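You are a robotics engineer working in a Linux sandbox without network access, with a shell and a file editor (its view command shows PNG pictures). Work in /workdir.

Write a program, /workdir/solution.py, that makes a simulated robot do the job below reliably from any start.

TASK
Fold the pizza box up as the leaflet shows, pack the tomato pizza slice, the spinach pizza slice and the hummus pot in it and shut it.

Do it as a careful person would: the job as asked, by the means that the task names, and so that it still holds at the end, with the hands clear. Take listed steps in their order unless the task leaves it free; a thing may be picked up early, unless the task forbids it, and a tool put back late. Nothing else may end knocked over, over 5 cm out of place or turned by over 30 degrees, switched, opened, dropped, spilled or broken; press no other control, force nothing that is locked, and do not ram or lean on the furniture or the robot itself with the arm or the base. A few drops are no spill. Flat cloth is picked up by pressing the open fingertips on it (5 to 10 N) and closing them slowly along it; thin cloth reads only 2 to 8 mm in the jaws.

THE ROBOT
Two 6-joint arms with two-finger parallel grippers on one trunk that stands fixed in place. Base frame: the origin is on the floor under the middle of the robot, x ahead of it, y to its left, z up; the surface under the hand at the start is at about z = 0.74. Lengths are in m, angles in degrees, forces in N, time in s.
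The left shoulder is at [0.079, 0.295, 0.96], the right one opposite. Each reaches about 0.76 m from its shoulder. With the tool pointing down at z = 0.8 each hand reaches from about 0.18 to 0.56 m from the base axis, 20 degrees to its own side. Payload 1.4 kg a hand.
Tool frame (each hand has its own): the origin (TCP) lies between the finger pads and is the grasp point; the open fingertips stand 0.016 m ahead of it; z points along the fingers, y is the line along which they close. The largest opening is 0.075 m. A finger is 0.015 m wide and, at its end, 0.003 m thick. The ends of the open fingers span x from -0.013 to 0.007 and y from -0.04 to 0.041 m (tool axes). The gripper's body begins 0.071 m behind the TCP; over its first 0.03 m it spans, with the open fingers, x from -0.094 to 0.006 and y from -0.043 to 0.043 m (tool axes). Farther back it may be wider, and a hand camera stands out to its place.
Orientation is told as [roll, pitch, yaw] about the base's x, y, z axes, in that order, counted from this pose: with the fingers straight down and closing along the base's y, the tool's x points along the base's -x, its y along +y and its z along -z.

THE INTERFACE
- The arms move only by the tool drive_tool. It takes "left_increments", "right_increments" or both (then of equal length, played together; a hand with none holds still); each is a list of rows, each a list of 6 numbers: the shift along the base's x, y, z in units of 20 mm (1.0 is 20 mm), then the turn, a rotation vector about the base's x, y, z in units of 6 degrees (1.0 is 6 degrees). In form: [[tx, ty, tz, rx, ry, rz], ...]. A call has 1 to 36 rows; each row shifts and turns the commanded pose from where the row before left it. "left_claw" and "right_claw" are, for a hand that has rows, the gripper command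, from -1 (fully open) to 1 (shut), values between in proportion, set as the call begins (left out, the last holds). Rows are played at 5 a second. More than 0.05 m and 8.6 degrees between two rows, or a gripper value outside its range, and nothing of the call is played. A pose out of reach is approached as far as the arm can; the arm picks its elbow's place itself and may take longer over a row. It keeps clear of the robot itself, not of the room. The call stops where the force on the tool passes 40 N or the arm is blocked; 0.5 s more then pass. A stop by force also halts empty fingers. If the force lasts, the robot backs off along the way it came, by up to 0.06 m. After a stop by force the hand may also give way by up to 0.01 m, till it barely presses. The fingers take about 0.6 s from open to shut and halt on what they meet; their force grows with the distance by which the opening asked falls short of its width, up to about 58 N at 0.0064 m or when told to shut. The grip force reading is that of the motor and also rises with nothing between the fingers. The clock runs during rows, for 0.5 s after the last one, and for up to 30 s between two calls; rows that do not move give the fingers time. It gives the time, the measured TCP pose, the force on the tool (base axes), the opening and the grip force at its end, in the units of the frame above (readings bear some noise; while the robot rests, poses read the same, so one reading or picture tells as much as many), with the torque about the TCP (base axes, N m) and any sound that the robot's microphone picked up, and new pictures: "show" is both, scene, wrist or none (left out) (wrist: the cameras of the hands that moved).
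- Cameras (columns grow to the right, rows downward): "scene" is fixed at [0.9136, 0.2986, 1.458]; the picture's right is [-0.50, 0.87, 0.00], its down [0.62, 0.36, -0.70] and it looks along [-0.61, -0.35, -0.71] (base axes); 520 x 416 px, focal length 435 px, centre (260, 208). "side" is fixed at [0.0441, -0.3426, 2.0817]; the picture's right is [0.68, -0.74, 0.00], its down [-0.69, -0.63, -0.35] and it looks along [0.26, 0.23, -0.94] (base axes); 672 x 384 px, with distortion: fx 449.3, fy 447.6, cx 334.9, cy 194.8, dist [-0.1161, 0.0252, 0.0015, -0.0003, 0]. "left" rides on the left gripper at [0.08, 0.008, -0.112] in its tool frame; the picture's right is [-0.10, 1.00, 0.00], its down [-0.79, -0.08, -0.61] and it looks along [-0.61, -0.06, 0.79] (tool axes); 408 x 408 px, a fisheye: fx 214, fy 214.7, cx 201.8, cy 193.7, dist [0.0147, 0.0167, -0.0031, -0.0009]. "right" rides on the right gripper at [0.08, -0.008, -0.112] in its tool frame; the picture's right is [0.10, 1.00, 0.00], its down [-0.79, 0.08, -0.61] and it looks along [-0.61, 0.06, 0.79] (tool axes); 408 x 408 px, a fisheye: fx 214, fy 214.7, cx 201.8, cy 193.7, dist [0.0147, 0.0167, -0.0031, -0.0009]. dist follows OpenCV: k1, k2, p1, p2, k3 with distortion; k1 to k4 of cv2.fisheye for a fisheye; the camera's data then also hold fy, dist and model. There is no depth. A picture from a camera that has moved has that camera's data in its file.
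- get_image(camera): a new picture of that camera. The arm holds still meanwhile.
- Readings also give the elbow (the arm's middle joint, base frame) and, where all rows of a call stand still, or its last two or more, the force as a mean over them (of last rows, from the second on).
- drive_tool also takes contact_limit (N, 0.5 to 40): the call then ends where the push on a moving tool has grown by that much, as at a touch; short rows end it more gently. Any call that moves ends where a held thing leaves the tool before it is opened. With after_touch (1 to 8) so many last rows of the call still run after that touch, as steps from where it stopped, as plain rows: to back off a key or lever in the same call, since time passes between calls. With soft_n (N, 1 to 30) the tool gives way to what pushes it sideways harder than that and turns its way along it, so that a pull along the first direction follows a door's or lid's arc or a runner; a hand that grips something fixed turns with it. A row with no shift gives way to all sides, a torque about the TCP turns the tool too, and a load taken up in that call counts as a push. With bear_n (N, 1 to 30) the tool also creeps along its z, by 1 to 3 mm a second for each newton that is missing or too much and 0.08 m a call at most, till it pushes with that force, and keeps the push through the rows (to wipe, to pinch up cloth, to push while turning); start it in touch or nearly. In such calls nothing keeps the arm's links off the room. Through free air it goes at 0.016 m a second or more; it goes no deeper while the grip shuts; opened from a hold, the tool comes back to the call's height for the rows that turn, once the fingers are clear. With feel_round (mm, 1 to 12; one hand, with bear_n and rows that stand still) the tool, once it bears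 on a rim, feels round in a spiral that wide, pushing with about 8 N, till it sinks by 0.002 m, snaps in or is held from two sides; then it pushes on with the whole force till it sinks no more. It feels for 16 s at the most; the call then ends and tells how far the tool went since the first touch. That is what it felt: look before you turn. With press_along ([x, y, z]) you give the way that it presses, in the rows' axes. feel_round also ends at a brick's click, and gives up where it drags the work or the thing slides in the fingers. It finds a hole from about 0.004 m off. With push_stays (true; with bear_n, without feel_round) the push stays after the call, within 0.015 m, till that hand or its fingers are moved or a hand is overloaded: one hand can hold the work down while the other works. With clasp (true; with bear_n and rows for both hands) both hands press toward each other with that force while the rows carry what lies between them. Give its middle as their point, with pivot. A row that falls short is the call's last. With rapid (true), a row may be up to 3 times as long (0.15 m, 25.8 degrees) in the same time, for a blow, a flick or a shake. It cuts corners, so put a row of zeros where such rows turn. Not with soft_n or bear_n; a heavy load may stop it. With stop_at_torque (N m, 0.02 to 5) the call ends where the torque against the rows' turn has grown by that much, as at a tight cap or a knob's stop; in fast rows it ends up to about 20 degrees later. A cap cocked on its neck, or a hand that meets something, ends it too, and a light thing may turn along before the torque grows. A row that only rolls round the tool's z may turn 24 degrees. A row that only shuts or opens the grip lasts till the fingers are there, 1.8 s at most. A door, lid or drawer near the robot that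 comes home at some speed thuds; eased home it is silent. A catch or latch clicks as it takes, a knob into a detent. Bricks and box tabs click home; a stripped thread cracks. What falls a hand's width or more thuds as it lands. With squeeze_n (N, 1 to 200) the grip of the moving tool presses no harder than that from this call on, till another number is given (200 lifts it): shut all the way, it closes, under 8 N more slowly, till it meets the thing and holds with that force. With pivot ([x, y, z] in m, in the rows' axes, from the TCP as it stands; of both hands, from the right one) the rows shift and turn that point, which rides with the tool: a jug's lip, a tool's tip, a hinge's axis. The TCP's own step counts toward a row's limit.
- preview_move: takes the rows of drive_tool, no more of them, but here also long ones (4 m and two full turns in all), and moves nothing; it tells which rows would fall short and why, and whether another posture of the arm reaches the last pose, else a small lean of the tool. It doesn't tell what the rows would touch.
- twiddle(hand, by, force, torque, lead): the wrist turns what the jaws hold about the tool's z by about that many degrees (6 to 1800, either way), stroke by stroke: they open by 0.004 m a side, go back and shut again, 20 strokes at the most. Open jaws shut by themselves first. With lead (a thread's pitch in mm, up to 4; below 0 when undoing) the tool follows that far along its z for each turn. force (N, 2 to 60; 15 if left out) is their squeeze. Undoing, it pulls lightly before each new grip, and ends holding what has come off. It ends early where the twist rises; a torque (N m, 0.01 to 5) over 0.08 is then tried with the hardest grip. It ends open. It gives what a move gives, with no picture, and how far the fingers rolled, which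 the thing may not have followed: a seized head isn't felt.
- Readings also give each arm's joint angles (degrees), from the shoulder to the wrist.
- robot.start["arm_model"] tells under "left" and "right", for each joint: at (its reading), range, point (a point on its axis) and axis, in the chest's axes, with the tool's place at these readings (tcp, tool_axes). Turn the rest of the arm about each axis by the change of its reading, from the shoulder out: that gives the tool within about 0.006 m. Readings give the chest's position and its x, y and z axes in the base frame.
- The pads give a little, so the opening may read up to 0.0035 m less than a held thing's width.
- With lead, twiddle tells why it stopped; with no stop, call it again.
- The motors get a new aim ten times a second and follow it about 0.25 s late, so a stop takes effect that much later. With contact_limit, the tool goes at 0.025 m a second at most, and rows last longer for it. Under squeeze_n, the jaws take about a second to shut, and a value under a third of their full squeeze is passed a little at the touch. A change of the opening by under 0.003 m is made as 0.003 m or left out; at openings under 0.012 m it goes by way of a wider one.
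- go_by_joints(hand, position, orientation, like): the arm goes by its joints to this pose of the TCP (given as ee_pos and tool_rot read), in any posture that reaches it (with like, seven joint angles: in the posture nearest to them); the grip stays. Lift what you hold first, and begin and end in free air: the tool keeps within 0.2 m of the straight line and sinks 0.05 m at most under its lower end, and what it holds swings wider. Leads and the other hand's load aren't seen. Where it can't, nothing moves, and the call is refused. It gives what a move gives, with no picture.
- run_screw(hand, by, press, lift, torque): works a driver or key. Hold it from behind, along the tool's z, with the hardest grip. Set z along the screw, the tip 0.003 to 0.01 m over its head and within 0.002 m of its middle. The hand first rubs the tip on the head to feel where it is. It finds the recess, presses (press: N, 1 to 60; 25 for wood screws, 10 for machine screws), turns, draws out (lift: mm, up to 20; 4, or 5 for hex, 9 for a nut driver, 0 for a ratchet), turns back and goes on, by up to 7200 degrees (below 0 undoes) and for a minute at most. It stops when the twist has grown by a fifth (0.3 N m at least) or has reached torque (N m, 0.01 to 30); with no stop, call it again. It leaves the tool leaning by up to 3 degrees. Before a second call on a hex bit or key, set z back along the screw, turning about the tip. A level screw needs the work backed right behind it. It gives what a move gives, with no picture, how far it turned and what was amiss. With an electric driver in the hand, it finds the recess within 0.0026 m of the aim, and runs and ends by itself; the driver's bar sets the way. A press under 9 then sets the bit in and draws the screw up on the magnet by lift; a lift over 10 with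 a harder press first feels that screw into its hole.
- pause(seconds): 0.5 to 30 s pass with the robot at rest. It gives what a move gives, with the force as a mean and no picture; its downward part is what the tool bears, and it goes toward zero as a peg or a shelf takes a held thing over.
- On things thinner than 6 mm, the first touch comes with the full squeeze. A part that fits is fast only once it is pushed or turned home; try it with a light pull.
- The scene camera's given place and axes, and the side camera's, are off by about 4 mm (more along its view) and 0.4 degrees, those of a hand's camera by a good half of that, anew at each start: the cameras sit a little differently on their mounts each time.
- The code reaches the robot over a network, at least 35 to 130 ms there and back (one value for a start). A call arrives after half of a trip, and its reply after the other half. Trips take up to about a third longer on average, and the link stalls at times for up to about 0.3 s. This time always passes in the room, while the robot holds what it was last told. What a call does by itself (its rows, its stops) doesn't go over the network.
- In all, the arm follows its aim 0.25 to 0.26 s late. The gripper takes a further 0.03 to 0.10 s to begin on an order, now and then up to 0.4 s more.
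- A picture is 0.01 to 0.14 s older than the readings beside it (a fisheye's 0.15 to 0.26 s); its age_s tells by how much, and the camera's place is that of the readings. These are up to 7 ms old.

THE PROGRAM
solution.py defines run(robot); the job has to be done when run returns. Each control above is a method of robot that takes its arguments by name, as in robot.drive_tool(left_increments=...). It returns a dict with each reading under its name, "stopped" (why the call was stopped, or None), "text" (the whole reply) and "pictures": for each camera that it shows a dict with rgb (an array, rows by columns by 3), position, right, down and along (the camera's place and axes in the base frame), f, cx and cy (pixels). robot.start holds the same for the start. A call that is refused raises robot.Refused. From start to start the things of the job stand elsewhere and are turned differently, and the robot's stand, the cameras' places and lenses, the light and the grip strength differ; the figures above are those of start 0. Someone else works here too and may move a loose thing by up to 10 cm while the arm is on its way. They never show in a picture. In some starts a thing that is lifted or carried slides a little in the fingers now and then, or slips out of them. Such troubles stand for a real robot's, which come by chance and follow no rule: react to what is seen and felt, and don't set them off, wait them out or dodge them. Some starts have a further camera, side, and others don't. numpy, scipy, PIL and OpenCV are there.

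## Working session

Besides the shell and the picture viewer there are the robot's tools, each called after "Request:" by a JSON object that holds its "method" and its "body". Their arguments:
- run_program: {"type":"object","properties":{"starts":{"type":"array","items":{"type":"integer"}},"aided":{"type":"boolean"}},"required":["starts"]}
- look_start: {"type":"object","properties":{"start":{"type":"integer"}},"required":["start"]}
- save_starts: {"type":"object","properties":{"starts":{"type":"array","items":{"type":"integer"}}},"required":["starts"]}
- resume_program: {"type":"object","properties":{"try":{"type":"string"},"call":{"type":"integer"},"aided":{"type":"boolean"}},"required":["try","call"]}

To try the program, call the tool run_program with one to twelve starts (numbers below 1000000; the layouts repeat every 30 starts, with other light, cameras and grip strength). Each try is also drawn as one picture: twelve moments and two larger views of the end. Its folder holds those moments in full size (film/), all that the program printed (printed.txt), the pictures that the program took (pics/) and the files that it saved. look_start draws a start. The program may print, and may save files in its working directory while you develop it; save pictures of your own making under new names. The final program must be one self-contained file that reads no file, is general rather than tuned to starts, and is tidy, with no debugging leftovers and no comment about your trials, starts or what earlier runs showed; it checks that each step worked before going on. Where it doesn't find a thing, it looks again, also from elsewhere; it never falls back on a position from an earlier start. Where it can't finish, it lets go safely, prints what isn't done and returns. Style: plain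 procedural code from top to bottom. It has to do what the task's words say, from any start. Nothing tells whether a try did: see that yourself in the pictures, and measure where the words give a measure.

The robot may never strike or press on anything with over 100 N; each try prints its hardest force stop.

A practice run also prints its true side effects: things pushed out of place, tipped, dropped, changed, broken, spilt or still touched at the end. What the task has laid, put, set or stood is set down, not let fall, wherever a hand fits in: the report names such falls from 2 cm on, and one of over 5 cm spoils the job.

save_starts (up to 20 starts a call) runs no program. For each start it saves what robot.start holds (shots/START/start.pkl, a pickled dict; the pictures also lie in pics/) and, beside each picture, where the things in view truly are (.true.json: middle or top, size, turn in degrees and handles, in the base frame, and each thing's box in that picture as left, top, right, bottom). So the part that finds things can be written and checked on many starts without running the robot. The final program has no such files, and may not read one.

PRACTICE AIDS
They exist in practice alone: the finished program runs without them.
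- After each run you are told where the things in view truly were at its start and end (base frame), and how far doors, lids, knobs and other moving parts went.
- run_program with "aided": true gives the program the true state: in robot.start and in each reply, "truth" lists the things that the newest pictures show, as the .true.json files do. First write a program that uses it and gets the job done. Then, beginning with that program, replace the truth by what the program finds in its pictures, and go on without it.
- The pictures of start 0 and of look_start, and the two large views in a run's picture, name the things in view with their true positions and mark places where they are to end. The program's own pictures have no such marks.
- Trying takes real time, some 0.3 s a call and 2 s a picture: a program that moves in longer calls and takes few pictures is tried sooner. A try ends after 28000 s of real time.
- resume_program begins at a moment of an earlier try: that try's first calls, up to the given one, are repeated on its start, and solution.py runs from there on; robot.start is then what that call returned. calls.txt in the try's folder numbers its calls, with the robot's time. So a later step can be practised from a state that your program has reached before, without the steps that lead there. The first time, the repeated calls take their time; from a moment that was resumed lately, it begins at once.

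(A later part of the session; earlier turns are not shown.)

```bash
cd /workdir && cat src/b_track.py
```

```text
from a_geom import *


# ---------------------------------------------------------------- fitting the box to pictures

def edge_samples(step=0.005):
    """Points along the blank's cut edges and creases: panel, panel beyond (-1: none), place, direction, outward."""
    rows, names = [], list(PANELS)
    for number, name in enumerate(names):
        outline = PANELS[name][3]
        for a, b in zip(outline, np.roll(outline, -1, 0)):
            length, along = np.linalg.norm(b - a), unit(b - a)
            out = np.array([along[1], -along[0]])
            count = int(length / step) if length > 0.008 else 0
            for point in a + (b - a) * (np.arange(count)[:, None] + 0.5) / max(count, 1):
                beyond = [k for k, other in enumerate(names) if inside(PANELS[other][3], point + out * 0.0005)]
                if not beyond or PANELS[names[beyond[0]]][0] == name:
                    rows.append([number, beyond[0] if beyond else -1, *point, MID, *along, 0, *out, 0])
    rows = np.array(rows)
    return rows[:, 0].astype(int), rows[:, 1].astype(int), rows[:, 2:5], rows[:, 5:8], rows[:, 8:11]


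def panel_bounds():
    """Each panel's outline as six half planes."""
    bounds = np.tile([0.0, 0.0, -1.0], (len(PANELS), 6, 1))
    for number, (_, _, _, outline) in enumerate(PANELS.values()):
        corners = outline if len(outline) <= 6 else outline[[0, 1, 2, -3, -2, -1]]
        for k, (a, b) in enumerate(zip(corners, np.roll(corners, -1, 0))):
            out = unit([b[1] - a[1], a[0] - b[0]])
            bounds[number, k] = [*out, -out @ a]
    return bounds


def chain(name):
    return [] if name == "floor" else chain(PANELS[name][0]) + [name]


EDGE_PANEL, EDGE_BEYOND, EDGE_POINT, EDGE_ALONG, EDGE_OUT = edge_samples()
EDGES = np.arange(len(EDGE_PANEL))
BOUNDS = panel_bounds()
MOVED_BY = np.array([[hinge in chain(name) for hinge in HINGES] for name in PANELS])


def edges_moved_by(names):
    return MOVED_BY[EDGE_PANEL][:, [HINGES.index(name) for name in names]].any(1)


def placed_panels(box, angles):
    return box @ np.array(list(panel_poses(angles).values()))


def panel_hits(panels, eye, points):
    """For each panel and each ray from the eye through a point: how far along it meets the panel (1 is at the point)."""
    start = np.einsum("pji,pj->pi", panels[:, :3, :3], eye - panels[:, :3, 3])
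    ray = (points - eye) @ panels[:, :3, :3]
    t = (np.where(start[:, 2] > MID, CARD, 0.0) - start[:, 2])[:, None] / (ray[..., 2] + 1e-12)
    spot = start[:, None, :2] + t[..., None] * ray[..., :2]
    within = (spot @ BOUNDS[:, :, :2].transpose(0, 2, 1) + BOUNDS[:, None, :, 2]).max(2) < 0
    return np.where(within & (t > 0), t, np.inf)


def dot(a, b):
    return (a * b).sum(-1, keepdims=True)


def edges_from(eye, panels, index):
    """The edge points in sight of an eye: numbers, places, directions, the way off the panel, which border on the table."""
    own, beyond = EDGE_PANEL[index], EDGE_BEYOND[index]
    crease = (beyond >= 0)[:, None]
    R, R2 = panels[own, :3, :3], panels[beyond, :3, :3]
    point, along, out, onward = (np.einsum("nij,nj->ni", M, v[index]) for M, v in
                                 ((R, EDGE_POINT), (R, EDGE_ALONG), (R, EDGE_OUT), (R2, EDGE_OUT)))
    point += panels[own, :3, 3]
    sight = eye - point
    face, face2 = R[:, :, 2] * np.sign(dot(sight, R[:, :, 2])), R2[:, :, 2] * np.sign(dot(sight, R2[:, :, 2]))
    aside = np.cross(along, sight)
    aside *= np.sign(dot(aside, out)) / (np.sqrt(dot(aside, aside)) + 1e-12)
    both_faces = crease & (dot(aside, onward) > 0)
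    near, far = (np.isinf(panel_hits(panels, eye, point + aside * d)).all(0) for d in (0.0025, 0.006))
    bare = near & far & ~both_faces[:, 0]
    cut = np.where(dot(sight, out) < 0, face, -face * bare[:, None])
    point += MID * np.where(both_faces, (face + face2) / np.maximum(1 + dot(face, face2), 1), np.where(crease, aside, cut))
    hits = panel_hits(panels, eye, point)
    hits[own, np.arange(len(own))] = hits[np.where(beyond < 0, own, beyond), np.arange(len(own))] = np.inf
    seen = (hits.min(0) > 1 - 0.002 / np.sqrt(dot(sight, sight))[:, 0]) & ((near == far) | both_faces[:, 0])
    return [a[seen] for a in (index, point, along, aside, bare)]


def visible_edges(view, panels, index):
    """The edge points within a picture: numbers, places, pixels, normals, weights, and which border on the table."""
    picture = view["picture"]
    index, point, along, aside, bare = edges_from(view["pose"][:3, 3], panels, index)
    local = apply(inverse(view["pose"]), np.stack([point, point + along * 0.001, point + aside * 0.001]))
    pixel, ahead, beside = project(picture, local)
    tangent = ahead - pixel
    length = np.sqrt(dot(tangent, tangent)) + 1e-9
    normal = tangent[:, ::-1] * [1, -1] / length
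    normal *= np.where(dot(normal, beside - pixel) < 0, -1, 1)
    seen = (pixel > 4).all(1) & (pixel < np.array(picture["rgb"].shape[1::-1]) - 5).all(1) & (local[0, :, 2] > 0.01)
    return [a[seen] for a in (index, point, pixel, normal, np.minimum(1.0, length[:, 0] * 1.5), bare)]


def make_view(picture, camera, centre, covariance):
    """A picture with its camera's pose, how unsure that is, and maps of brightness, brownness and what isn't the robot."""
    rgb = picture["rgb"].astype(np.float32)
    soft = cv2.GaussianBlur(rgb, (0, 0), 1.2) + 3
    low, high = np.percentile(soft[..., 2], [80, 97])
    white = np.median(soft[(soft[..., 2] >= low) & (soft[..., 2] <= high)], 0)
    shade = np.log(soft / white)
    brown = shade[..., 0] - shade[..., 2]
    dark = (shade[..., 0] < -2.2) | (shade[..., 0] < -0.85) & (brown < 0.05 - 0.3 * shade[..., 0])
    dark = cv2.morphologyEx(dark.astype(np.uint8), cv2.MORPH_OPEN, np.ones((3, 3), np.uint8))
    return {"picture": picture, "pose": camera, "centre": centre, "covariance": covariance, "shade": shade, "brown": brown,
            "light": np.log(cv2.GaussianBlur(0.4 * rgb[..., 1] + 0.6 * rgb[..., 2], (0, 0), 0.6) + 20),
            "free": 1 - cv2.dilate(dark, np.ones((3, 3), np.uint8)).astype(np.float32)}


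def edge_strength(view, pixel, normal, bare, reach):
    """How much of an edge there is at each half pixel across the edge points, and where that can be told."""
    steps = np.arange(-reach - 2, reach + 2.01, 0.5)
    line = pixel[:, None] + steps[None, :, None] * normal[:, None]
    along = 1.5 * normal[:, None, ::-1] * [1, -1]
    light = sum(sample(view["light"], line + k * along) for k in (-1, 0, 1)) / 3
    free = sample(view["free"], line) > 0.9
    free = free[:, :-8] & free[:, 8:] & free[:, 4:-4]
    step = light[:, 6:-2] - light[:, 2:-6]
    furrow = np.minimum(light[:, :-8], light[:, 8:]) - light[:, 4:-4]
    return np.where(bare[:, None], step / 0.16, np.maximum(np.abs(step), 2 * furrow) / 0.09) * free, free, steps[4:-4]


def edge_support(views, box, angles, index=EDGES, reach=1.0):
    """For each of these edge points, summed over the views: the weight with which it is found, and is to be seen."""
    found, due = np.zeros((2, len(EDGES)))
    panels = placed_panels(box, angles)
    for view in views:
        seen, _, pixel, normal, weight, bare = visible_edges(view, panels, index)
        if len(seen):
            strength, free, _ = edge_strength(view, pixel, normal, bare, reach)
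            weight = weight * free.all(1) * np.where(bare, 1.0, 0.6)
            found[seen] += weight * np.clip(strength.max(1) * 1.5 - 0.5, 0, 1)
            due[seen] += weight
    return found, due


def match_edges(view, panels, index, reach):
    """Look for the card's edge across each visible edge point."""
    index, point, pixel, normal, weight, bare = visible_edges(view, panels, index)
    keep = bare | (reach < 7)
    index, point, pixel, normal, weight, bare = (a[keep] for a in (index, point, pixel, normal, weight, bare))
    if len(index) == 0:
        return index, point, pixel, normal, weight
    strength, _, steps = edge_strength(view, pixel, normal, bare, reach)
    peak = (strength[:, 1:-1] >= np.maximum(strength[:, :-2], strength[:, 2:])) & (strength[:, :-2] * strength[:, 2:] > 0)
    j = 1 + np.argmax(peak * np.minimum(strength, 2.5)[:, 1:-1] * np.exp(-0.6 * (steps[1:-1] / reach) ** 2), 1)
    i = np.arange(len(j))
    a, b, c = strength[i, j - 1], strength[i, j], strength[i, j + 1]
    shift = steps[j] + 0.5 * np.clip(0.5 * (a - c) / (a - 2 * b + c - 1e-9), -1, 1)
    good = peak[i, j - 1] & (b > 0.6)
    local = np.einsum("nji,nj->ni", panels[EDGE_PANEL[index], :3, :3], point - panels[EDGE_PANEL[index], :3, 3])
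    return [a[good] for a in (index, local, pixel + shift[:, None] * normal, normal, weight * np.where(bare, 1.0, 0.4))]


def pixel_slopes(picture, back, point, normal):
    """The points' pixels, and how fast these move along the normals as the points move in space."""
    pixels = project(picture, apply(back, point + np.vstack([np.zeros(3), np.eye(3) * 1e-4])[:, None]))
    return pixels[0], dot(pixels[1:] - pixels[0], normal)[..., 0].T / 1e-4


def fit_box(views, box, angles, box_spread, angle_spread, reaches, index=EDGES):
    """Adjust the box's pose, its fold angles and the cameras' poses till the card's edges match the pictures."""
    size = 6 + len(HINGES)
    prior = np.zeros((size + 6 * len(views),) * 2)
    prior[:size, :size] = np.diag(np.r_[box_spread, [angle_spread[name] for name in HINGES]] ** -2.0)
    for k, view in enumerate(views):
        prior[size + 6 * k:size + 6 * k + 6, size + 6 * k:size + 6 * k + 6] = np.linalg.inv(view["covariance"])
    angles, moved = dict(angles), np.zeros(len(prior))
    for reach in reaches:
        matches = [match_edges(view, placed_panels(box, angles), index, reach) for view in views]
        for _ in range(3):
            panels = placed_panels(box, angles)
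            information, pull = prior.copy(), prior @ moved
            for k, (view, (seen, local, found, normal, weight)) in enumerate(zip(views, matches)):
                point = np.einsum("nij,nj->ni", panels[EDGE_PANEL[seen], :3, :3], local) + panels[EDGE_PANEL[seen], :3, 3]
                pixel, slope = pixel_slopes(view["picture"], inverse(view["pose"]), point, normal)
                J = np.zeros((len(seen), len(prior)))
                J[:, :3], J[:, 3:6] = slope, np.radians(np.cross(point - box[:3, 3], slope))
                moment = np.cross(point, slope)
                for j, name in enumerate(HINGES):
                    axis, crease = panels[j + 1, :3, :3] @ PANELS[name][2], apply(panels[j + 1], PANELS[name][1])
                    J[:, 6 + j] = np.radians(moment @ axis + slope @ np.cross(crease, axis)) * MOVED_BY[EDGE_PANEL[seen], j]
                J[:, size + 6 * k:size + 6 * k + 6] = -np.c_[slope, np.radians(np.cross(point - view["centre"], slope))]
                error = dot(pixel - found, normal)[:, 0]
                weight = 0.3 * weight / (max(0.6, reach / 5) ** 2 + error ** 2)
                information += J.T @ (J * weight[:, None])
                pull += J.T @ (weight * error)
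            step = -np.linalg.solve(information, pull)
            moved += step
            box = pose(step[:3]) @ about(box[:3, 3], step[3:6]) @ box
            for j, name in enumerate(HINGES):
                angles[name] += step[6 + j]
            for view, d in zip(views, step[size:].reshape(-1, 6)):
                view["pose"] = pose(d[:3]) @ about(view["centre"], d[3:]) @ view["pose"]
    return box, angles, np.sqrt(np.diag(np.linalg.inv(information)))


def scan_angles(views, box, tries, index, reach):
    """How well the pictures bear out each of these sets of angles."""
    supports = [edge_support(views, box, angles, index, reach) for angles in tries]
    return np.array([found.sum() - 0.45 * due.sum() for found, due in supports])


def seen_at(view, image, points):
    return sample(image, project(view["picture"], apply(inverse(view["pose"]), points)))


def best_places(score, T, reach, step, spins, count=1):
    """Try a pose shifted over a square grid and turned about its z; score(places, axes) rates the tries."""
    shifts = np.arange(-np.round(reach / step), np.round(reach / step) + 1) * step
    places = apply(T, np.stack(np.meshgrid(shifts, shifts, [0.0]), -1).reshape(-1, 3))
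    axes = [T[:3, :3] @ turn([0, 0, spin]) for spin in spins]
    scores, found = np.array([score(places[:, None], R) for R in axes]), []
    for _ in range(count):
        j, k = np.unravel_index(scores.argmax(), scores.shape)
        found.append((scores[j, k], pose(places[k], axes[j])))
        scores[max(0, j - 2):j + 3, np.linalg.norm(places - places[k], axis=1) < 2.5 * step] = -np.inf
    return found


def search_box(views, box, angles, reach, spin):
    """The place on the table, within a reach and a turn of this one, where the box's outline best parts card from table."""
    probes = []
    for view in views:
        _, point, _, aside, bare = edges_from(view["pose"][:3, 3], placed_panels(box, angles), EDGES[::3])
        out = aside[bare] @ box[:3, :3] * [1, 1, 0]
        card = np.clip((view["brown"] - 0.14) / 0.16, 0, 1)
        probes.append((view, apply(inverse(box), point[bare]), out / (np.sqrt(dot(out, out)) + 1e-9),
                       card * view["free"], (1 - card) * view["free"]))

    def scorer(gap):
        return lambda places, R: sum((seen_at(view, card, places + (point - gap * out) @ R.T)
                                      * seen_at(view, table, places + (point + gap * out) @ R.T)).sum(1)
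                                     for view, point, out, card, table in probes)

    rough = best_places(scorer(0.015), box, reach, 0.02, np.arange(-spin, spin + 1, 7.5), 5)
    return max((best_places(scorer(0.007), T, 0.018, 0.006, np.arange(-8, 9, 2))[0] for _, T in rough), key=lambda p: p[0])[1]


FINGER_OUTLINE = [
    [(8.3, -39.1, 11.3), (7.7, -44.0, -14.0), (8.1, -52.3, -34.8), (7.9, -59.2, -51.3), (8.1, -59.2, -69.3)],
    [(-35.2, -37.4, -32.9), (-16.0, -36.4, -4.7), (6.2, -35.8, 12.0)],
    [(1.3, 36.6, 17.0), (-24.2, 37.1, -9.3), (-45.9, 37.4, -42.2)],
    [(8.0, 60.6, -58.7), (7.6, 60.0, -52.4), (8.6, 50.9, -34.3), (8.4, 43.0, -14.5), (7.8, 39.2, 10.3)],
    [(3.2, -5.5, -61.5), (2.5, -25.8, -61.0)], [(2.3, 18.3, -71.8), (2.2, -1.1, -71.8)]]


def fit_mount(picture, mount, mirror):
    """Where a hand's camera truly sits on the tool, from the outline of the open fingers (mm, of the right hand)."""
    pieces = np.array([pair for line in FINGER_OUTLINE for pair in zip(line, line[1:])]) * [1, mirror, 1] / 1000
    span = pieces[:, 1] - pieces[:, 0]
    point = (pieces[:, :1] + span[:, None] * np.linspace(0.1, 0.9, 7)[:, None]).reshape(-1, 3)
    along = np.repeat(span, 7, 0) * 0.02 * mirror
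    red = cv2.GaussianBlur(picture["rgb"][..., 0].astype(np.float32), (0, 0), 0.7)
    prior, moved = np.diag(np.repeat([0.002, 0.25], 3) ** -2.0), np.zeros(6)
    for reach in (12, 7, 4, 2.5, 2):
        pixel, ahead = project(picture, apply(inverse(mount), np.stack([point, point + along])))
        normal = (ahead - pixel)[:, ::-1] * [-1, 1] / np.linalg.norm(ahead - pixel, axis=1)[:, None]
        steps = np.arange(-reach - 1, reach + 1.01, 0.25)
        line = sample(red, pixel[:, None] + steps[None, :, None] * normal[:, None])
        rise = (line[:, 8:] - line[:, :-8]) * (line[:, :-8] < 90)
        error, slope = steps[4:-4][rise.argmax(1)], pixel_slopes(picture, inverse(mount), point, normal)[1]
        J, step = -np.c_[slope, np.radians(np.cross(point - mount[:3, 3], slope))], np.zeros(6)
        for _ in range(4):
            weight = 0.5 * (rise.max(1) > 25) / ((reach / 6) ** 2 + (error - J @ step) ** 2)
            step = np.linalg.solve(J.T @ (J * weight[:, None]) + prior, J.T @ (weight * error) - prior @ moved)
        moved += step
        mount = pose(step[:3]) @ about(mount[:3, 3], step[3:]) @ mount
    return mount, np.mean((rise.max(1) > 25) & (np.abs(error - J @ step) < 0.6))


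# ---------------------------------------------------------------- finding the food
# A piece's frame has its origin in the middle of its top; a slice has its crust at +y.

TOMATO, SPINACH, POT = "tomato pizza slice", "spinach pizza slice", "hummus pot"
FOOD_SIZE = {TOMATO: mm(48, 104, 16), SPINACH: mm(48, 104, 16), POT: mm(52, 52, 21)}
RING = np.array([[cosd(a), sind(a), 0] for a in range(0, 360, 15)])


def ramp(value, low, high):
    return np.clip((value - low) / (high - low), 0, 1)


def slice_scorer(view, name, gap):
    """Rates places by how well a rectangle of topping, of this slice's colour, and the bread under it end where they should."""
    red, yellow = view["shade"][..., 0] - view["shade"][..., 1], view["shade"][..., 1] - view["shade"][..., 2]
    sauce = ramp(red, 0.42, 0.58) * ramp(red - yellow, -0.15, 0.05) if name == TOMATO else ramp(-red, -0.04, 0.08) * ramp(yellow, 0.2, 0.35)
    topping = np.maximum(sauce, ramp(-red, -0.24, -0.14) * ramp(yellow, 0.3, 0.42))
    rim = [(s * 21.5, y, 0, s, 0, 0) for s in (-1, 1) for y in np.linspace(-44, 32, 10)]
    rim = np.array(rim + [(x, y, 0, 0, s, 0) for s, y in ((-1, -50), (1, 39)) for x in np.linspace(-15, 15, 5)])
    within, beyond = (rim[:, :3] / 1000 + s * gap * rim[:, 3:] for s in (-1, 1))
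    middle = np.array([(x, y, 0) for x in (-12, 0, 12) for y in np.linspace(-42, 32, 9)]) / 1000
    ends = [np.array([(x / 1000, s * y, z) for x in (-14, 0, 14) for s in (-1, 1)])
            for y, z in ((0.052 - gap, 0), (0.052 + gap, 0), (0.052 + gap, -0.016))]
    cheese = ramp(-red, -0.42, -0.28) * ramp(yellow, 0.3, 0.42)

    def score(places, R):
        def at(image, points):
            return seen_at(view, image, places + points @ R.T)
        border = (at(topping, within) * (1 - at(topping, beyond))).mean(1)
        colours = ramp(at(sauce, middle).mean(1), 0.03, 0.25) * ramp(at(cheese, middle).mean(1), -0.05, 0.08)
        on, *off = (at(view["brown"], points) for points in ends)
        return (0.72 * border + 0.28 * ramp(on - np.minimum(*off), 0.08, 0.28).mean(1)) * colours
    return score


def pot_scorer(view, name, gap):
    """Rates places by how well an even cream disc, brighter or yellower than what is round it, with a word on it, shows there."""
    bright = view["shade"][..., :2].mean(2)
    red, yellow = view["shade"][..., 0] - view["shade"][..., 1], view["shade"][..., 1] - view["shade"][..., 2]
    cream = ramp(bright, -1.0, -0.7) * ramp(-red, -0.2, -0.14) * ramp(-yellow, -0.42, -0.33)
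    cream *= np.maximum(ramp(yellow, 0.03, 0.11), 0.2 + 0.8 * ramp(bright, -0.05, 0.05))
    within, beyond, word = RING * (0.026 - gap), RING * (0.026 + gap), np.vstack([RING[::3] * 0.004, RING[::2] * 0.009])

    def score(places, R):
        def at(image, points):
            return seen_at(view, image, places + points @ R.T)
        lid = at(bright, within)
        step = lid - at(bright, beyond)
        rim = ramp(np.maximum(0, step) + 2 * np.maximum(0, at(yellow, within) - at(yellow, beyond)), 0.01, 0.18) * ramp(step, -0.26, -0.12)
        even = ramp(-np.median(np.abs(lid - at(bright, RING * 0.015)), 1), -0.11, -0.06)
        middle = at(bright, word).mean(1)
        darker = ramp(np.percentile(lid, 75, axis=1) - middle, -0.02, 0.04) * ramp(middle - np.median(lid, 1), -0.55, -0.35)
        return ((rim * at(cream, within)).mean(1) * even * (0.3 + 0.7 * darker)) ** 1.6
    return score


def search_food(views, name, T, reach, spin):
    """The best place for a piece of food within a reach and a turn of this one, and how well it shows there (0 to 1 a view)."""
    def scorer(gap):
        scores = [(pot_scorer if name == POT else slice_scorer)(view, name, gap) for view in views]
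        return lambda places, R: sum(score(places, R) for score in scores)

    def spins(most, step):
        return [0] if name == POT else np.arange(-most, most + 0.1, step)

    fine = scorer(0.004)
    rough = best_places(scorer(0.007), T, reach, 0.008, spins(spin, 15), 4)
    score, T = max((best_places(fine, T, 0.008, 0.002, spins(9, 3))[0] for _, T in rough), key=lambda p: p[0])
    return best_places(scorer(0.002), T, 0.003, 0.00075, spins(3, 1))[0][1], score
```

```bash
cd /workdir && cat src/d_see.py src/e_place.py
```

```text
from c_arm import *


# ---------------------------------------------------------------- looking

JOINT_DOUBT = np.array([0.3, 0.5, 0.5, 0.8, 0.8, 0.8])     # degrees by which a joint's offset may change between looks
LOOKOUTS = ((0.36, 0.33, 20, -10), (0.47, 0.12, 28, -10), (0.36, 0.0, 10, -10), (0.26, 0.17, 0, 0), (0.52, 0.0, 35, -25))
CELLS = np.stack(np.meshgrid(np.arange(0.15, 0.8, 0.01), np.arange(0.06, 0.5, 0.01), TABLE + np.arange(0.005, 0.1, 0.015), indexing="ij"), -1)


def view_of(camera, picture, doubt=1.0):
    if camera in HANDS:
        T, J = forward(camera, true_joints(camera))
        J = J * np.repeat([np.pi / 180, 1], 3)[:, None] * JOINT_DOUBT * doubt
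        view = make_view(picture, T @ world[camera]["mount"], T[:3, 3], J @ J.T + np.diag(np.repeat([0.001, 0.1], 3)) ** 2)
        return dict(view, camera=camera, joints=true_joints(camera))
    T = world["cameras"].get(camera, camera_pose(picture))
    spread = [0.001, 0.06] if camera in world["cameras"] else [0.004, 0.35]
    return dict(make_view(picture, T, T[:3, 3], np.diag(np.repeat(spread, 3)) ** 2), camera=camera)


def take_view(camera, doubt=1.0):
    return view_of(camera, world["robot"].get_image(camera=camera)["pictures"][camera], doubt)


def adopt(view):
    """Keep what a fit has shown about a camera's place."""
    if view["camera"] in HANDS:
        correct(view["camera"], view["pose"] @ inverse(world[view["camera"]]["mount"]), view["joints"])
    else:
        world["cameras"].setdefault(view["camera"], view["pose"])


def level(T):
    return pose([*T[:2, 3], TABLE], turn([0, 0, heading(T)]))


def heading(T):
    return np.degrees(np.arctan2(T[1, 0], T[0, 0]))


def expect(name, angle, doubt):
    """Note the angle that a crease should have now, for the next look to check."""
    world["angles"][name], world["doubts"][name], world["play"][name] = float(angle), doubt, 2.0


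def best_angles(views, box, angles, name):
    """Try all angles of a crease that is in doubt; those of the front and back walls go together with the bend above."""
    index = EDGES[edges_moved_by([name])]
    if name in ("front", "back"):
        tries = [{"front": wall, "top": bend / 2, "inner": bend / 2} if name == "front" else {"back": wall, "lid": bend / 2}
                 for wall in np.arange(0, 100, 3.0) for bend in np.arange(0, 196, 6.0)]
        scores = 2 * scan_angles(views, box, [{**angles, **one} for one in tries], index[::2], 3.0)
    else:
        tries = [{name: angle} for angle in np.arange(-60 if "ear" in name else 0, 150, 2.0)]
        scores = scan_angles(views, box, [{**angles, **one} for one in tries], index, 1.5)
        scores = np.convolve(np.pad(scores, 1, "edge"), [0.25, 0.5, 0.25], "valid")
    surprise = np.array([sum((one[key] - world["angles"][key]) ** 2 for key in one) for one in tries]) / world["doubts"][name] ** 2
    return tries[np.argmax(scores - np.minimum(4, surprise / 2))]


def fit_state(views, box, shift):
    """The box's pose and angles that fit the views best, and the share of its edges that are found with them."""
    angles, doubts = dict(world["angles"]), world["doubts"]
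    box_spread = [shift, shift, 0.0002, 0.1, 0.1, shift * 300]
    sure = EDGES[~edges_moved_by(doubts)]
    box, angles, _ = fit_box(views, box, angles, box_spread, world["play"], (14, 9, 6, 4), sure)
    scanned = [name for name in HINGES if name in doubts and name not in ("top", "inner")]
    for name in scanned * min(len(scanned), 2):
        angles.update(best_angles(views, box, angles, name))
    box, angles, _ = fit_box(views, box, angles, box_spread, {**world["play"], **dict.fromkeys(doubts, 6.0)}, (4, 3, 2))
    found, due = edge_support(views, box, angles)
    return box, angles, found.sum() / (due.sum() + 10)


def look(*cameras, shift=0.002):
    """Take pictures and bring up to date where the box and the hands are; search if the box is not where it was."""
    views = [take_view(camera) for camera in cameras]
    given = [view["pose"] for view in views]
    box, angles, share = fit_state(views, world["box"], shift)
    if share < 0.56:
        others = [dict(view, pose=T) for view, T in zip(views, given)]
        others += [take_view(camera) for camera in world["cameras"] if camera not in cameras]
        again = fit_state(others, search_box(others, world["box"], world["angles"], 0.14, 30), 0.01)
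        if again[2] > share:
            views, (box, angles, share) = others, again
    world["share"] = share
    if share < 0.45:
        raise Halted("the box was not seen")
    moved = np.linalg.norm(box[:2, 3] - world["box"][:2, 3])
    world.update(box=level(box), angles=angles, doubts={})
    for view in views:
        adopt(view)
    if moved > 0.03 + shift:
        raise Halted("the box has been moved")
    return views


def calibrate_mount(hand, reply):
    """Measure a hand camera's place from a picture of its open fingers, and keep the clearest result."""
    arm, picture = world[hand], reply["pictures"][hand]
    given = inverse(read_pose(reply, hand)) @ camera_pose(picture)
    mount, share = fit_mount(picture, given, 1 if hand == "right" else -1)
    if share > arm.get("mount share", -1):
        arm["mount"], arm["mount share"] = mount if share > 0.5 else given, share


def over_table(x, y, z, tilt=0, yaw=0):
    return pose([x, y, z], turn([0, 0, yaw]) @ facing(tilt=tilt))


def find_blank():
    """Find the flat blank with all cameras, and with it where each camera truly is. Gives the views."""
    for x, y in ((0.29, 0.0), (0.25, 0.12), (0.33, -0.06)):
        move("right", over_table(x, -0.24 - y / 2, 0.97, 10), jaws=WIDEST, step=0.035)
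        move("left", over_table(x, 0.13 + y, 0.97, 10), jaws=WIDEST, step=0.035)
        world["cameras"] = {}
        fixed = [take_view(camera) for camera in world["robot"].start["pictures"] if camera not in HANDS]
        box = search_box(fixed, pose([0.44, -0.12, TABLE]), world["angles"], 0.28, 180)
        views = list(fixed)
        for hand in HANDS:
            reply = dict(world["reply"], **world["robot"].get_image(camera=hand))
            calibrate_mount(hand, reply)
            view = view_of(hand, reply["pictures"][hand], 3.0)
            view["pose"] = box @ inverse(search_box([view], box, world["angles"], 0.06, 8)) @ view["pose"]
            fit_box([view], box, world["angles"], [1e-4] * 3 + [0.01] * 3, world["play"], (14, 9, 6, 4))
            views.append(view)
        box, _, share = fit_state(views, box, 0.02)
        if share > 0.6:
            world["box"] = level(box)
            for view in views:
                adopt(view)
            return views
    raise NotDone("the box's blank was not found")


def table_end(views, axis, places, across):
    """Where along x or y, among these places, the pale table begins."""
    points = np.full((len(places), len(across), 3), TABLE)
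    points[..., axis], points[..., 1 - axis] = places[:, None], across
    step, score = np.eye(3)[axis] * 0.008, 0
    for view in views:
        pale = 1 - ramp(view["brown"], 0.15, 0.3)
        score = score + (seen_at(view, pale * view["free"], points + step) * seen_at(view, 1 - pale, points - step)).mean(1)
    score = np.convolve(score, [1, 2, 3, 2, 1], "same") / 9
    return places[score.argmax()] if score.max() > 0.25 else places[0]


def box_points(box):
    """Points along the edges of the box as it is folded now, if it stood at this place."""
    panels = placed_panels(box, world["angles"])[EDGE_PANEL[::2]]
    return np.einsum("nij,nj->ni", panels[:, :3, :3], EDGE_POINT[::2]) + panels[:, :3, 3]


def food_rim(name, T, margin=0.0):
    """Points round the top and the bottom of a piece."""
    size = FOOD_SIZE[name]
    corners = np.sign(RING[3::6]) * (size / 2 + margin)
    rim = RING * (size[0] / 2 + margin) if name == POT else np.linspace(corners, np.roll(corners, 1, 0), 20).reshape(-1, 3)
    return apply(T, np.vstack([rim, rim - [0, 0, size[2]]]))


def carve(view):
    """Strike out of the map of other things all cells through which a view shows the table, the blank or the food."""
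    shapes = [apply(T, np.c_[outline, np.zeros(len(outline))])
              for T, (_, _, _, outline) in zip(placed_panels(world["box"], world["angles"]), PANELS.values())]
    known = np.zeros(view["brown"].shape, np.uint8)
    for shape in shapes + [food_rim(name, T, 0.008) for name, T in world["food"].items()]:
        rim = np.linspace(shape, np.roll(shape, 1, 0), 6).reshape(-1, 3)
        pixels = project(view["picture"], apply(inverse(view["pose"]), rim))
        cv2.fillConvexPoly(known, cv2.convexHull(pixels.round().astype(np.int32)), 1)
    clear = view["free"] * np.maximum(cv2.dilate(known, np.ones((5, 5), np.uint8)), view["brown"] < 0.27)
    world["taken"] &= seen_at(view, clear.astype(np.float32), CELLS) < 0.5


def obstacles(without=None):
    """A search tree of points on the things on the table: all but the box, or all but one piece of food."""
    taken = np.logical_or.accumulate(world["taken"][..., ::-1], 2)[..., ::-1] & world["taken"][..., :1]
    points = [CELLS[cv2.morphologyEx(taken.astype(np.uint8), cv2.MORPH_OPEN, np.ones((2, 2), np.uint8), anchor=(0, 0)) > 0], [[0, 0, 0]]]
    points += [food_rim(name, T, margin) for name, T in world["food"].items() if name != without for margin in (0, -0.012)]
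    if without:
        points += [box_points(world["box"])] + [food_rim(name, world["box"] @ T) for name, T in world["packed"].items()]
    return cKDTree(np.vstack(points))


def in_box(T):
    return (np.abs(apply(inverse(world["box"]), T[:3, 3])[:2]) < (0.091, 0.081)).all()


def find_food(name, views, near=pose([0.5, 0.12, TABLE]), reach=0.34):
    """Search the table, or the neighbourhood of a place, for a piece of food. Gives whether it showed clearly."""
    T = level(near) @ pose([0, 0, FOOD_SIZE[name][2] + CARD * (reach < 0.2 and in_box(near))])
    T, score = search_food(views, name, T, reach, 180 if reach > 0.05 else 15)
    if score > 0.55:
        world["food"][name] = T
    return score > 0.55


def survey():
    """Find the blank, the food, the table's ends and what else stands on it."""
    world.update(angles=dict.fromkeys(HINGES, 0.0), play=dict.fromkeys(HINGES, 0.2), doubts={}, food={}, packed={}, box=np.eye(4))
    for hand in HANDS:
        calibrate_mount(hand, world["robot"].start)
    views = find_blank()
    for x, y, tilt, yaw in LOOKOUTS[:2]:
        move("left", over_table(x, y, 0.98, tilt, yaw), step=0.035)
        views += look("left")[:1]
    for name in FOOD_SIZE:
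        find_food(name, [view for view in views if view["camera"] != "right"])
    world["near edge"] = table_end(views, 0, np.arange(0.08, 0.45, 0.002), np.arange(-0.45, 0.3, 0.01))
    world["wall"] = table_end(views, 1, np.arange(-0.8, -0.3, 0.002), world["near edge"] + np.arange(0.02, 0.35, 0.01))
    world["far limit"] = box_points(world["box"])[:, 0].max() + 0.03
    world["taken"] = CELLS[..., 0] > world["near edge"] + 0.015
    for view in views:
        if view["camera"] in HANDS:
            carve(view)
    return views
from d_see import *


# ---------------------------------------------------------------- holding the box and sliding it to where it can be worked on

TRUNK = 0.187                                          # m: the least x for any part of a hand; more when it bears down
FOLLOWS = 0.8                                          # the share of a drag under the fingertips that the blank goes along


def press_down(hand, u, v, axes, press, jaws=0):
    """Set the fingertips on a flat part of the box and bear down on it."""
    approach(hand, spot((u, v, 95), axes), jaws=jaws, squeeze_n=200)
    look(hand)
    move(hand, spot((u, v, 15), axes))
    settle(hand, spot((u, v, 15), axes), 2)
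    move(hand, spot((u, v, 4.5), axes), step=0.004, push=(0, 0, 0))
    follow(hand, [spot((u, v, 4.5), axes)] * 4, (0, 0, -press / 2))
    brace(hand, (0, 0, -press))
    if np.linalg.norm(where(hand) - (u, v, 4)) > 20:
        raise Halted("the hand did not come down on the box")


def brace(hand, force):
    lean_on(hand, wrench(true_pose(hand), TIP, force))


def let_up(hand, height=100):
    T = true_pose(hand)
    follow(hand, [T] * 4 + [raised(T, 3), raised(T, 8)])
    move(hand, lifted(T, height))


def park(hand, **options):
    goal = over_table(0.3, 0.25 if hand == "left" else -0.28, 0.98, 15)
    if np.linalg.norm(true_pose(hand)[:3, 3] - goal[:3, 3]) > 0.02:
        approach(hand, goal, 225 if world["angles"]["back"] > 20 else 130, **options)


def hand_points(jaws):
    """Points on the outside of a hand, in the tool's frame."""
    side = np.array([(7, jaws / 2 + 3, 16), (7, jaws / 2 + 24, -55), (7, 43, -100), (-94, 43, -100), (-94, 43, -65), (-8, jaws / 2 + 3, 16)])
    points = np.vstack([*np.linspace(side, np.roll(side, 1, 0), 6, endpoint=False), (92, 20, -100), (92, 20, -125), (-44, 40, -170), (-44, 45, -220)])
    return np.vstack([points, points * [1, -1, 1]]) / 1000


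def clearance(things, points):
    """How many mm these points keep from the other things and from the wall."""
    return 1000 * min(things.query(points, distance_upper_bound=0.05)[0].min(), 0.05, points[:, 1].min() - world["wall"])


# For each stage: the best place for the box (x, y, heading), a point of it that the table has to bear,
# and the hands' hardest poses there (hand, fingertips, yaw, lean, tilt, jaws).
STATIONS = {
    "start": ((0.38, -0.135, 8), (-92, 0), [
        ("right", (-114, 0, 0), 90, 0, 0, 50), ("right", (-110, 0, 20), 90, 0, -42, 50), ("right", (-112, -35, 5), 90, 28, 0, 75),
        ("left", (0, 60, 3), 0, -35, 12, 0), ("left", (0, 60, 95), 0, -35, 12, 0)]),
    "sides": ((0.38, -0.135, 8), (-60, 50), [
        ("right", (121, 0, 0), 90, 0, 0, 62), ("right", (121, 0, 95), 90, 0, 0, 62),
        ("right", (0, 166, 0), 0, 0, 0, 62), ("right", (0, 166, 95), 0, 0, 0, 62),
        ("right", (118, -35, 5), 90, 28, 0, 75), ("right", (-91, 0, 30), 90, 0, 0, 40), ("left", (-45, 50, 3), 0, -35, 0, 0)]),
    "ears": ((0.38, -0.135, 8), (-50, 0), [
        ("right", (88, 122, 31), -75, 0, 0, 50), ("right", (88, 122, 100), -75, 0, 0, 50), ("right", (100, -122, 100), 90, 0, 0, 50),
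        ("right", (-92, -111, 31), -90, 0, 0, 50), ("right", (-100, 111, 100), 100, 0, 0, 50), ("right", (77, 36, 31), 72, 0, 0, 0),
        ("left", (55, 172, 3), 0, -42, 0, 0)]),
    "front": ((0.38, -0.135, 8), (-45, 80), [
        ("left", (-10, 197, 2), 0, -30, 0, 0), ("left", (-10, 131, 4), 0, 12, 15, 0), ("left", (-10, 104, 35), 0, -40, 15, 75),
        ("left", (-10, 68, 25), 0, 0, 15, 36), ("left", (-10, 78, 100), 0, 0, 15, 36), ("left", (-10, 110, 105), 0, 5, 15, 36),
        ("left", (0, 78, 90), -90, -8, 0, 60), ("right", (-10, -35, 3), 0, 17, 0, 0)]),
    "lid": ((0.38, -0.05, 6), (-87, -220), [
        ("right", (112, -220, 0), 90, 0, 0, 54), ("right", (112, -220, 95), 90, 0, 0, 54), ("right", (-105, -220, 18), 90, 0, -42, 42),
        ("right", (-107, -220, 0), 90, 0, 0, 42),
        ("right", (0, -309, 0), 0, 0, 0, 75), ("right", (-100, -187, 5), 90, 12, 0, 75), ("right", (-54, -304, 80), 0, 15, 30, 66),
        ("right", (-20, -57, 215), 0, -22, 30, 0), ("right", (-20, -210, 160), 0, -52, 30, 0),
        ("left", (0, -58, 3), 0, -20, 8, 0), ("left", (0, -58, 95), 0, -20, 8, 0), ("left", (0, -10, 3), 0, -27, 8, 0)]),
    "pack": ((0.38, -0.05, 6), (-70, 0), [
        ("left", (-27, -37, 5), 0, 0, 21, 55), ("left", (-27, -37, 75), 0, 0, 7, 55), ("left", (53, -4, 5), 0, 0, 23, 60),
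        ("left", (53, -4, 75), 0, 0, 23, 60)]),
    "shut": ((0.38, -0.05, 6), (-70, 0), [
        ("right", (0, -272, 205), 0, 15, 0, 0), ("right", (0, -246, 87), 0, 26, 0, 0), ("right", (0, -138, 90), 0, 45, 0, 75),
        ("right", (0, -38, 48), 0, 10, 0, 75), ("left", (0, 110, 38), 0, -33, 8, 0), ("left", (0, 70, 70), 0, -20, 8, 0)]),
}


def station_cost(stage, box, things, enough):
    """How ill a place for the box suits a stage: too near to things, the wall or the table's edge, or out of reach."""
    _, borne, poses = STATIONS[stage]
    edges, now = box_points(box), box_points(world["box"])
    short = [10 - clearance(things, edges), 1000 * (edges[:, 0].max() - world["far limit"]),
             12 - 1000 * (apply(box, mm(*borne, 0))[0] - world["near edge"]),
             min(6, clearance(things, now)) - clearance(things, np.vstack([box_points(T) for T in between(world["box"], box, 0.02, 6)]))]
    cost = (np.maximum(0, short) ** 2).sum() / 2
    for hand, point, yaw, lean, tilt, jaws in poses:
        if cost < enough:
            T = spot(point, facing(yaw, lean, tilt), frame=box)
            points = apply(T, hand_points(jaws))
            cost += max(0, 10 - clearance(things, points), 1000 * (TRUNK - points[points[:, 2] < 0.88, 0].min(initial=1)) + 30 * (point[2] < 4)) ** 2 / 2
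            cost += min(100, max(0, 4 - joint_room(hand, T)) ** 2)
    return cost


def choose_station(stage):
    """The place for the box that suits a stage best; where it stands, unless another is clearly better."""
    best, things, scale = STATIONS[stage][0], obstacles(), (0.025, 0.035, 7)
    spins = np.arange(-6, 5) * 4.0 if wall_stands() else heading(world["box"]) - best[2]
    steps = np.stack(np.meshgrid(np.arange(-6, 10) * 0.01, np.arange(-12, 10) * 0.0125, spins), -1).reshape(-1, 3)
    chosen = world["box"]
    steps = np.vstack([steps, np.r_[chosen[:2, 3], heading(chosen)] - best])
    costs = ((steps / scale)[:, :2 + wall_stands()] ** 2).sum(1)
    least = 0.8 * costs[-1] + station_cost(stage, chosen, things, np.inf) - 3
    for k in np.argsort(costs):
        if costs[k] < least:
            x, y, angle = best + steps[k]
            box = pose([x, y, TABLE], turn([0, 0, angle]))
            cost = costs[k] + station_cost(stage, box, things, least - costs[k])
            if cost < least:
                chosen, least = box, cost
    return chosen


def wall_stands():
    return world["angles"]["near side"] > 70


def carry_box(goal):
    """Pinch the near side wall and take the box to another place."""
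    def at(z):
        return spot((-91.5 - 36 * cosd(world["angles"]["near side"]), 0, z), facing(90))

    approach("right", at(90), jaws=40, squeeze_n=200)
    look("right")
    move("right", at(31), step=0.01)
    settle("right", at(30), 2)
    follow("right", [at(30)] * 5, jaws=0, squeeze_n=40)
    grip = inverse(world["box"]) @ true_pose("right")
    try:
        follow("right", [T @ grip for T in between(world["box"], goal, 0.008, 2.5)])
        settle("right", goal @ grip, 2)
    finally:
        world["box"] = level(true_pose("right") @ inverse(grip))
    stay("right", 3, jaws=40, squeeze_n=200)
    move("right", lifted(true_pose("right"), 110))
    look("right", shift=0.008)


def slide_blank(goal):
    """Slide the flat blank along under the fingertips; it follows them only in part, and does not turn."""
    press_down("right", -20, -25, facing(0, 0, 12), 8)
    T, way = true_pose("right"), (goal - world["box"])[:3, 3]
    follow("right", between(T, pose(way / FOLLOWS) @ T, 0.003), 3.3 * unit(way) @ world["box"][:3, :3] - [0, 0, 8], fade=1)
    world["box"] = level(pose((true_pose("right") - T)[:3, 3] * FOLLOWS) @ world["box"])
    let_up("right", 130)
    look("right", shift=0.005 + 0.3 * np.linalg.norm(way))


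def place_box(stage):
    for _ in range(4):
        goal = choose_station(stage)
        if np.linalg.norm(pose_error(goal, world["box"]) * [1, 1, 1, 0.2, 0.2, 0.2]) < 0.008:
            break
        park("left")
        (carry_box if wall_stands() else slide_blank)(goal)
```

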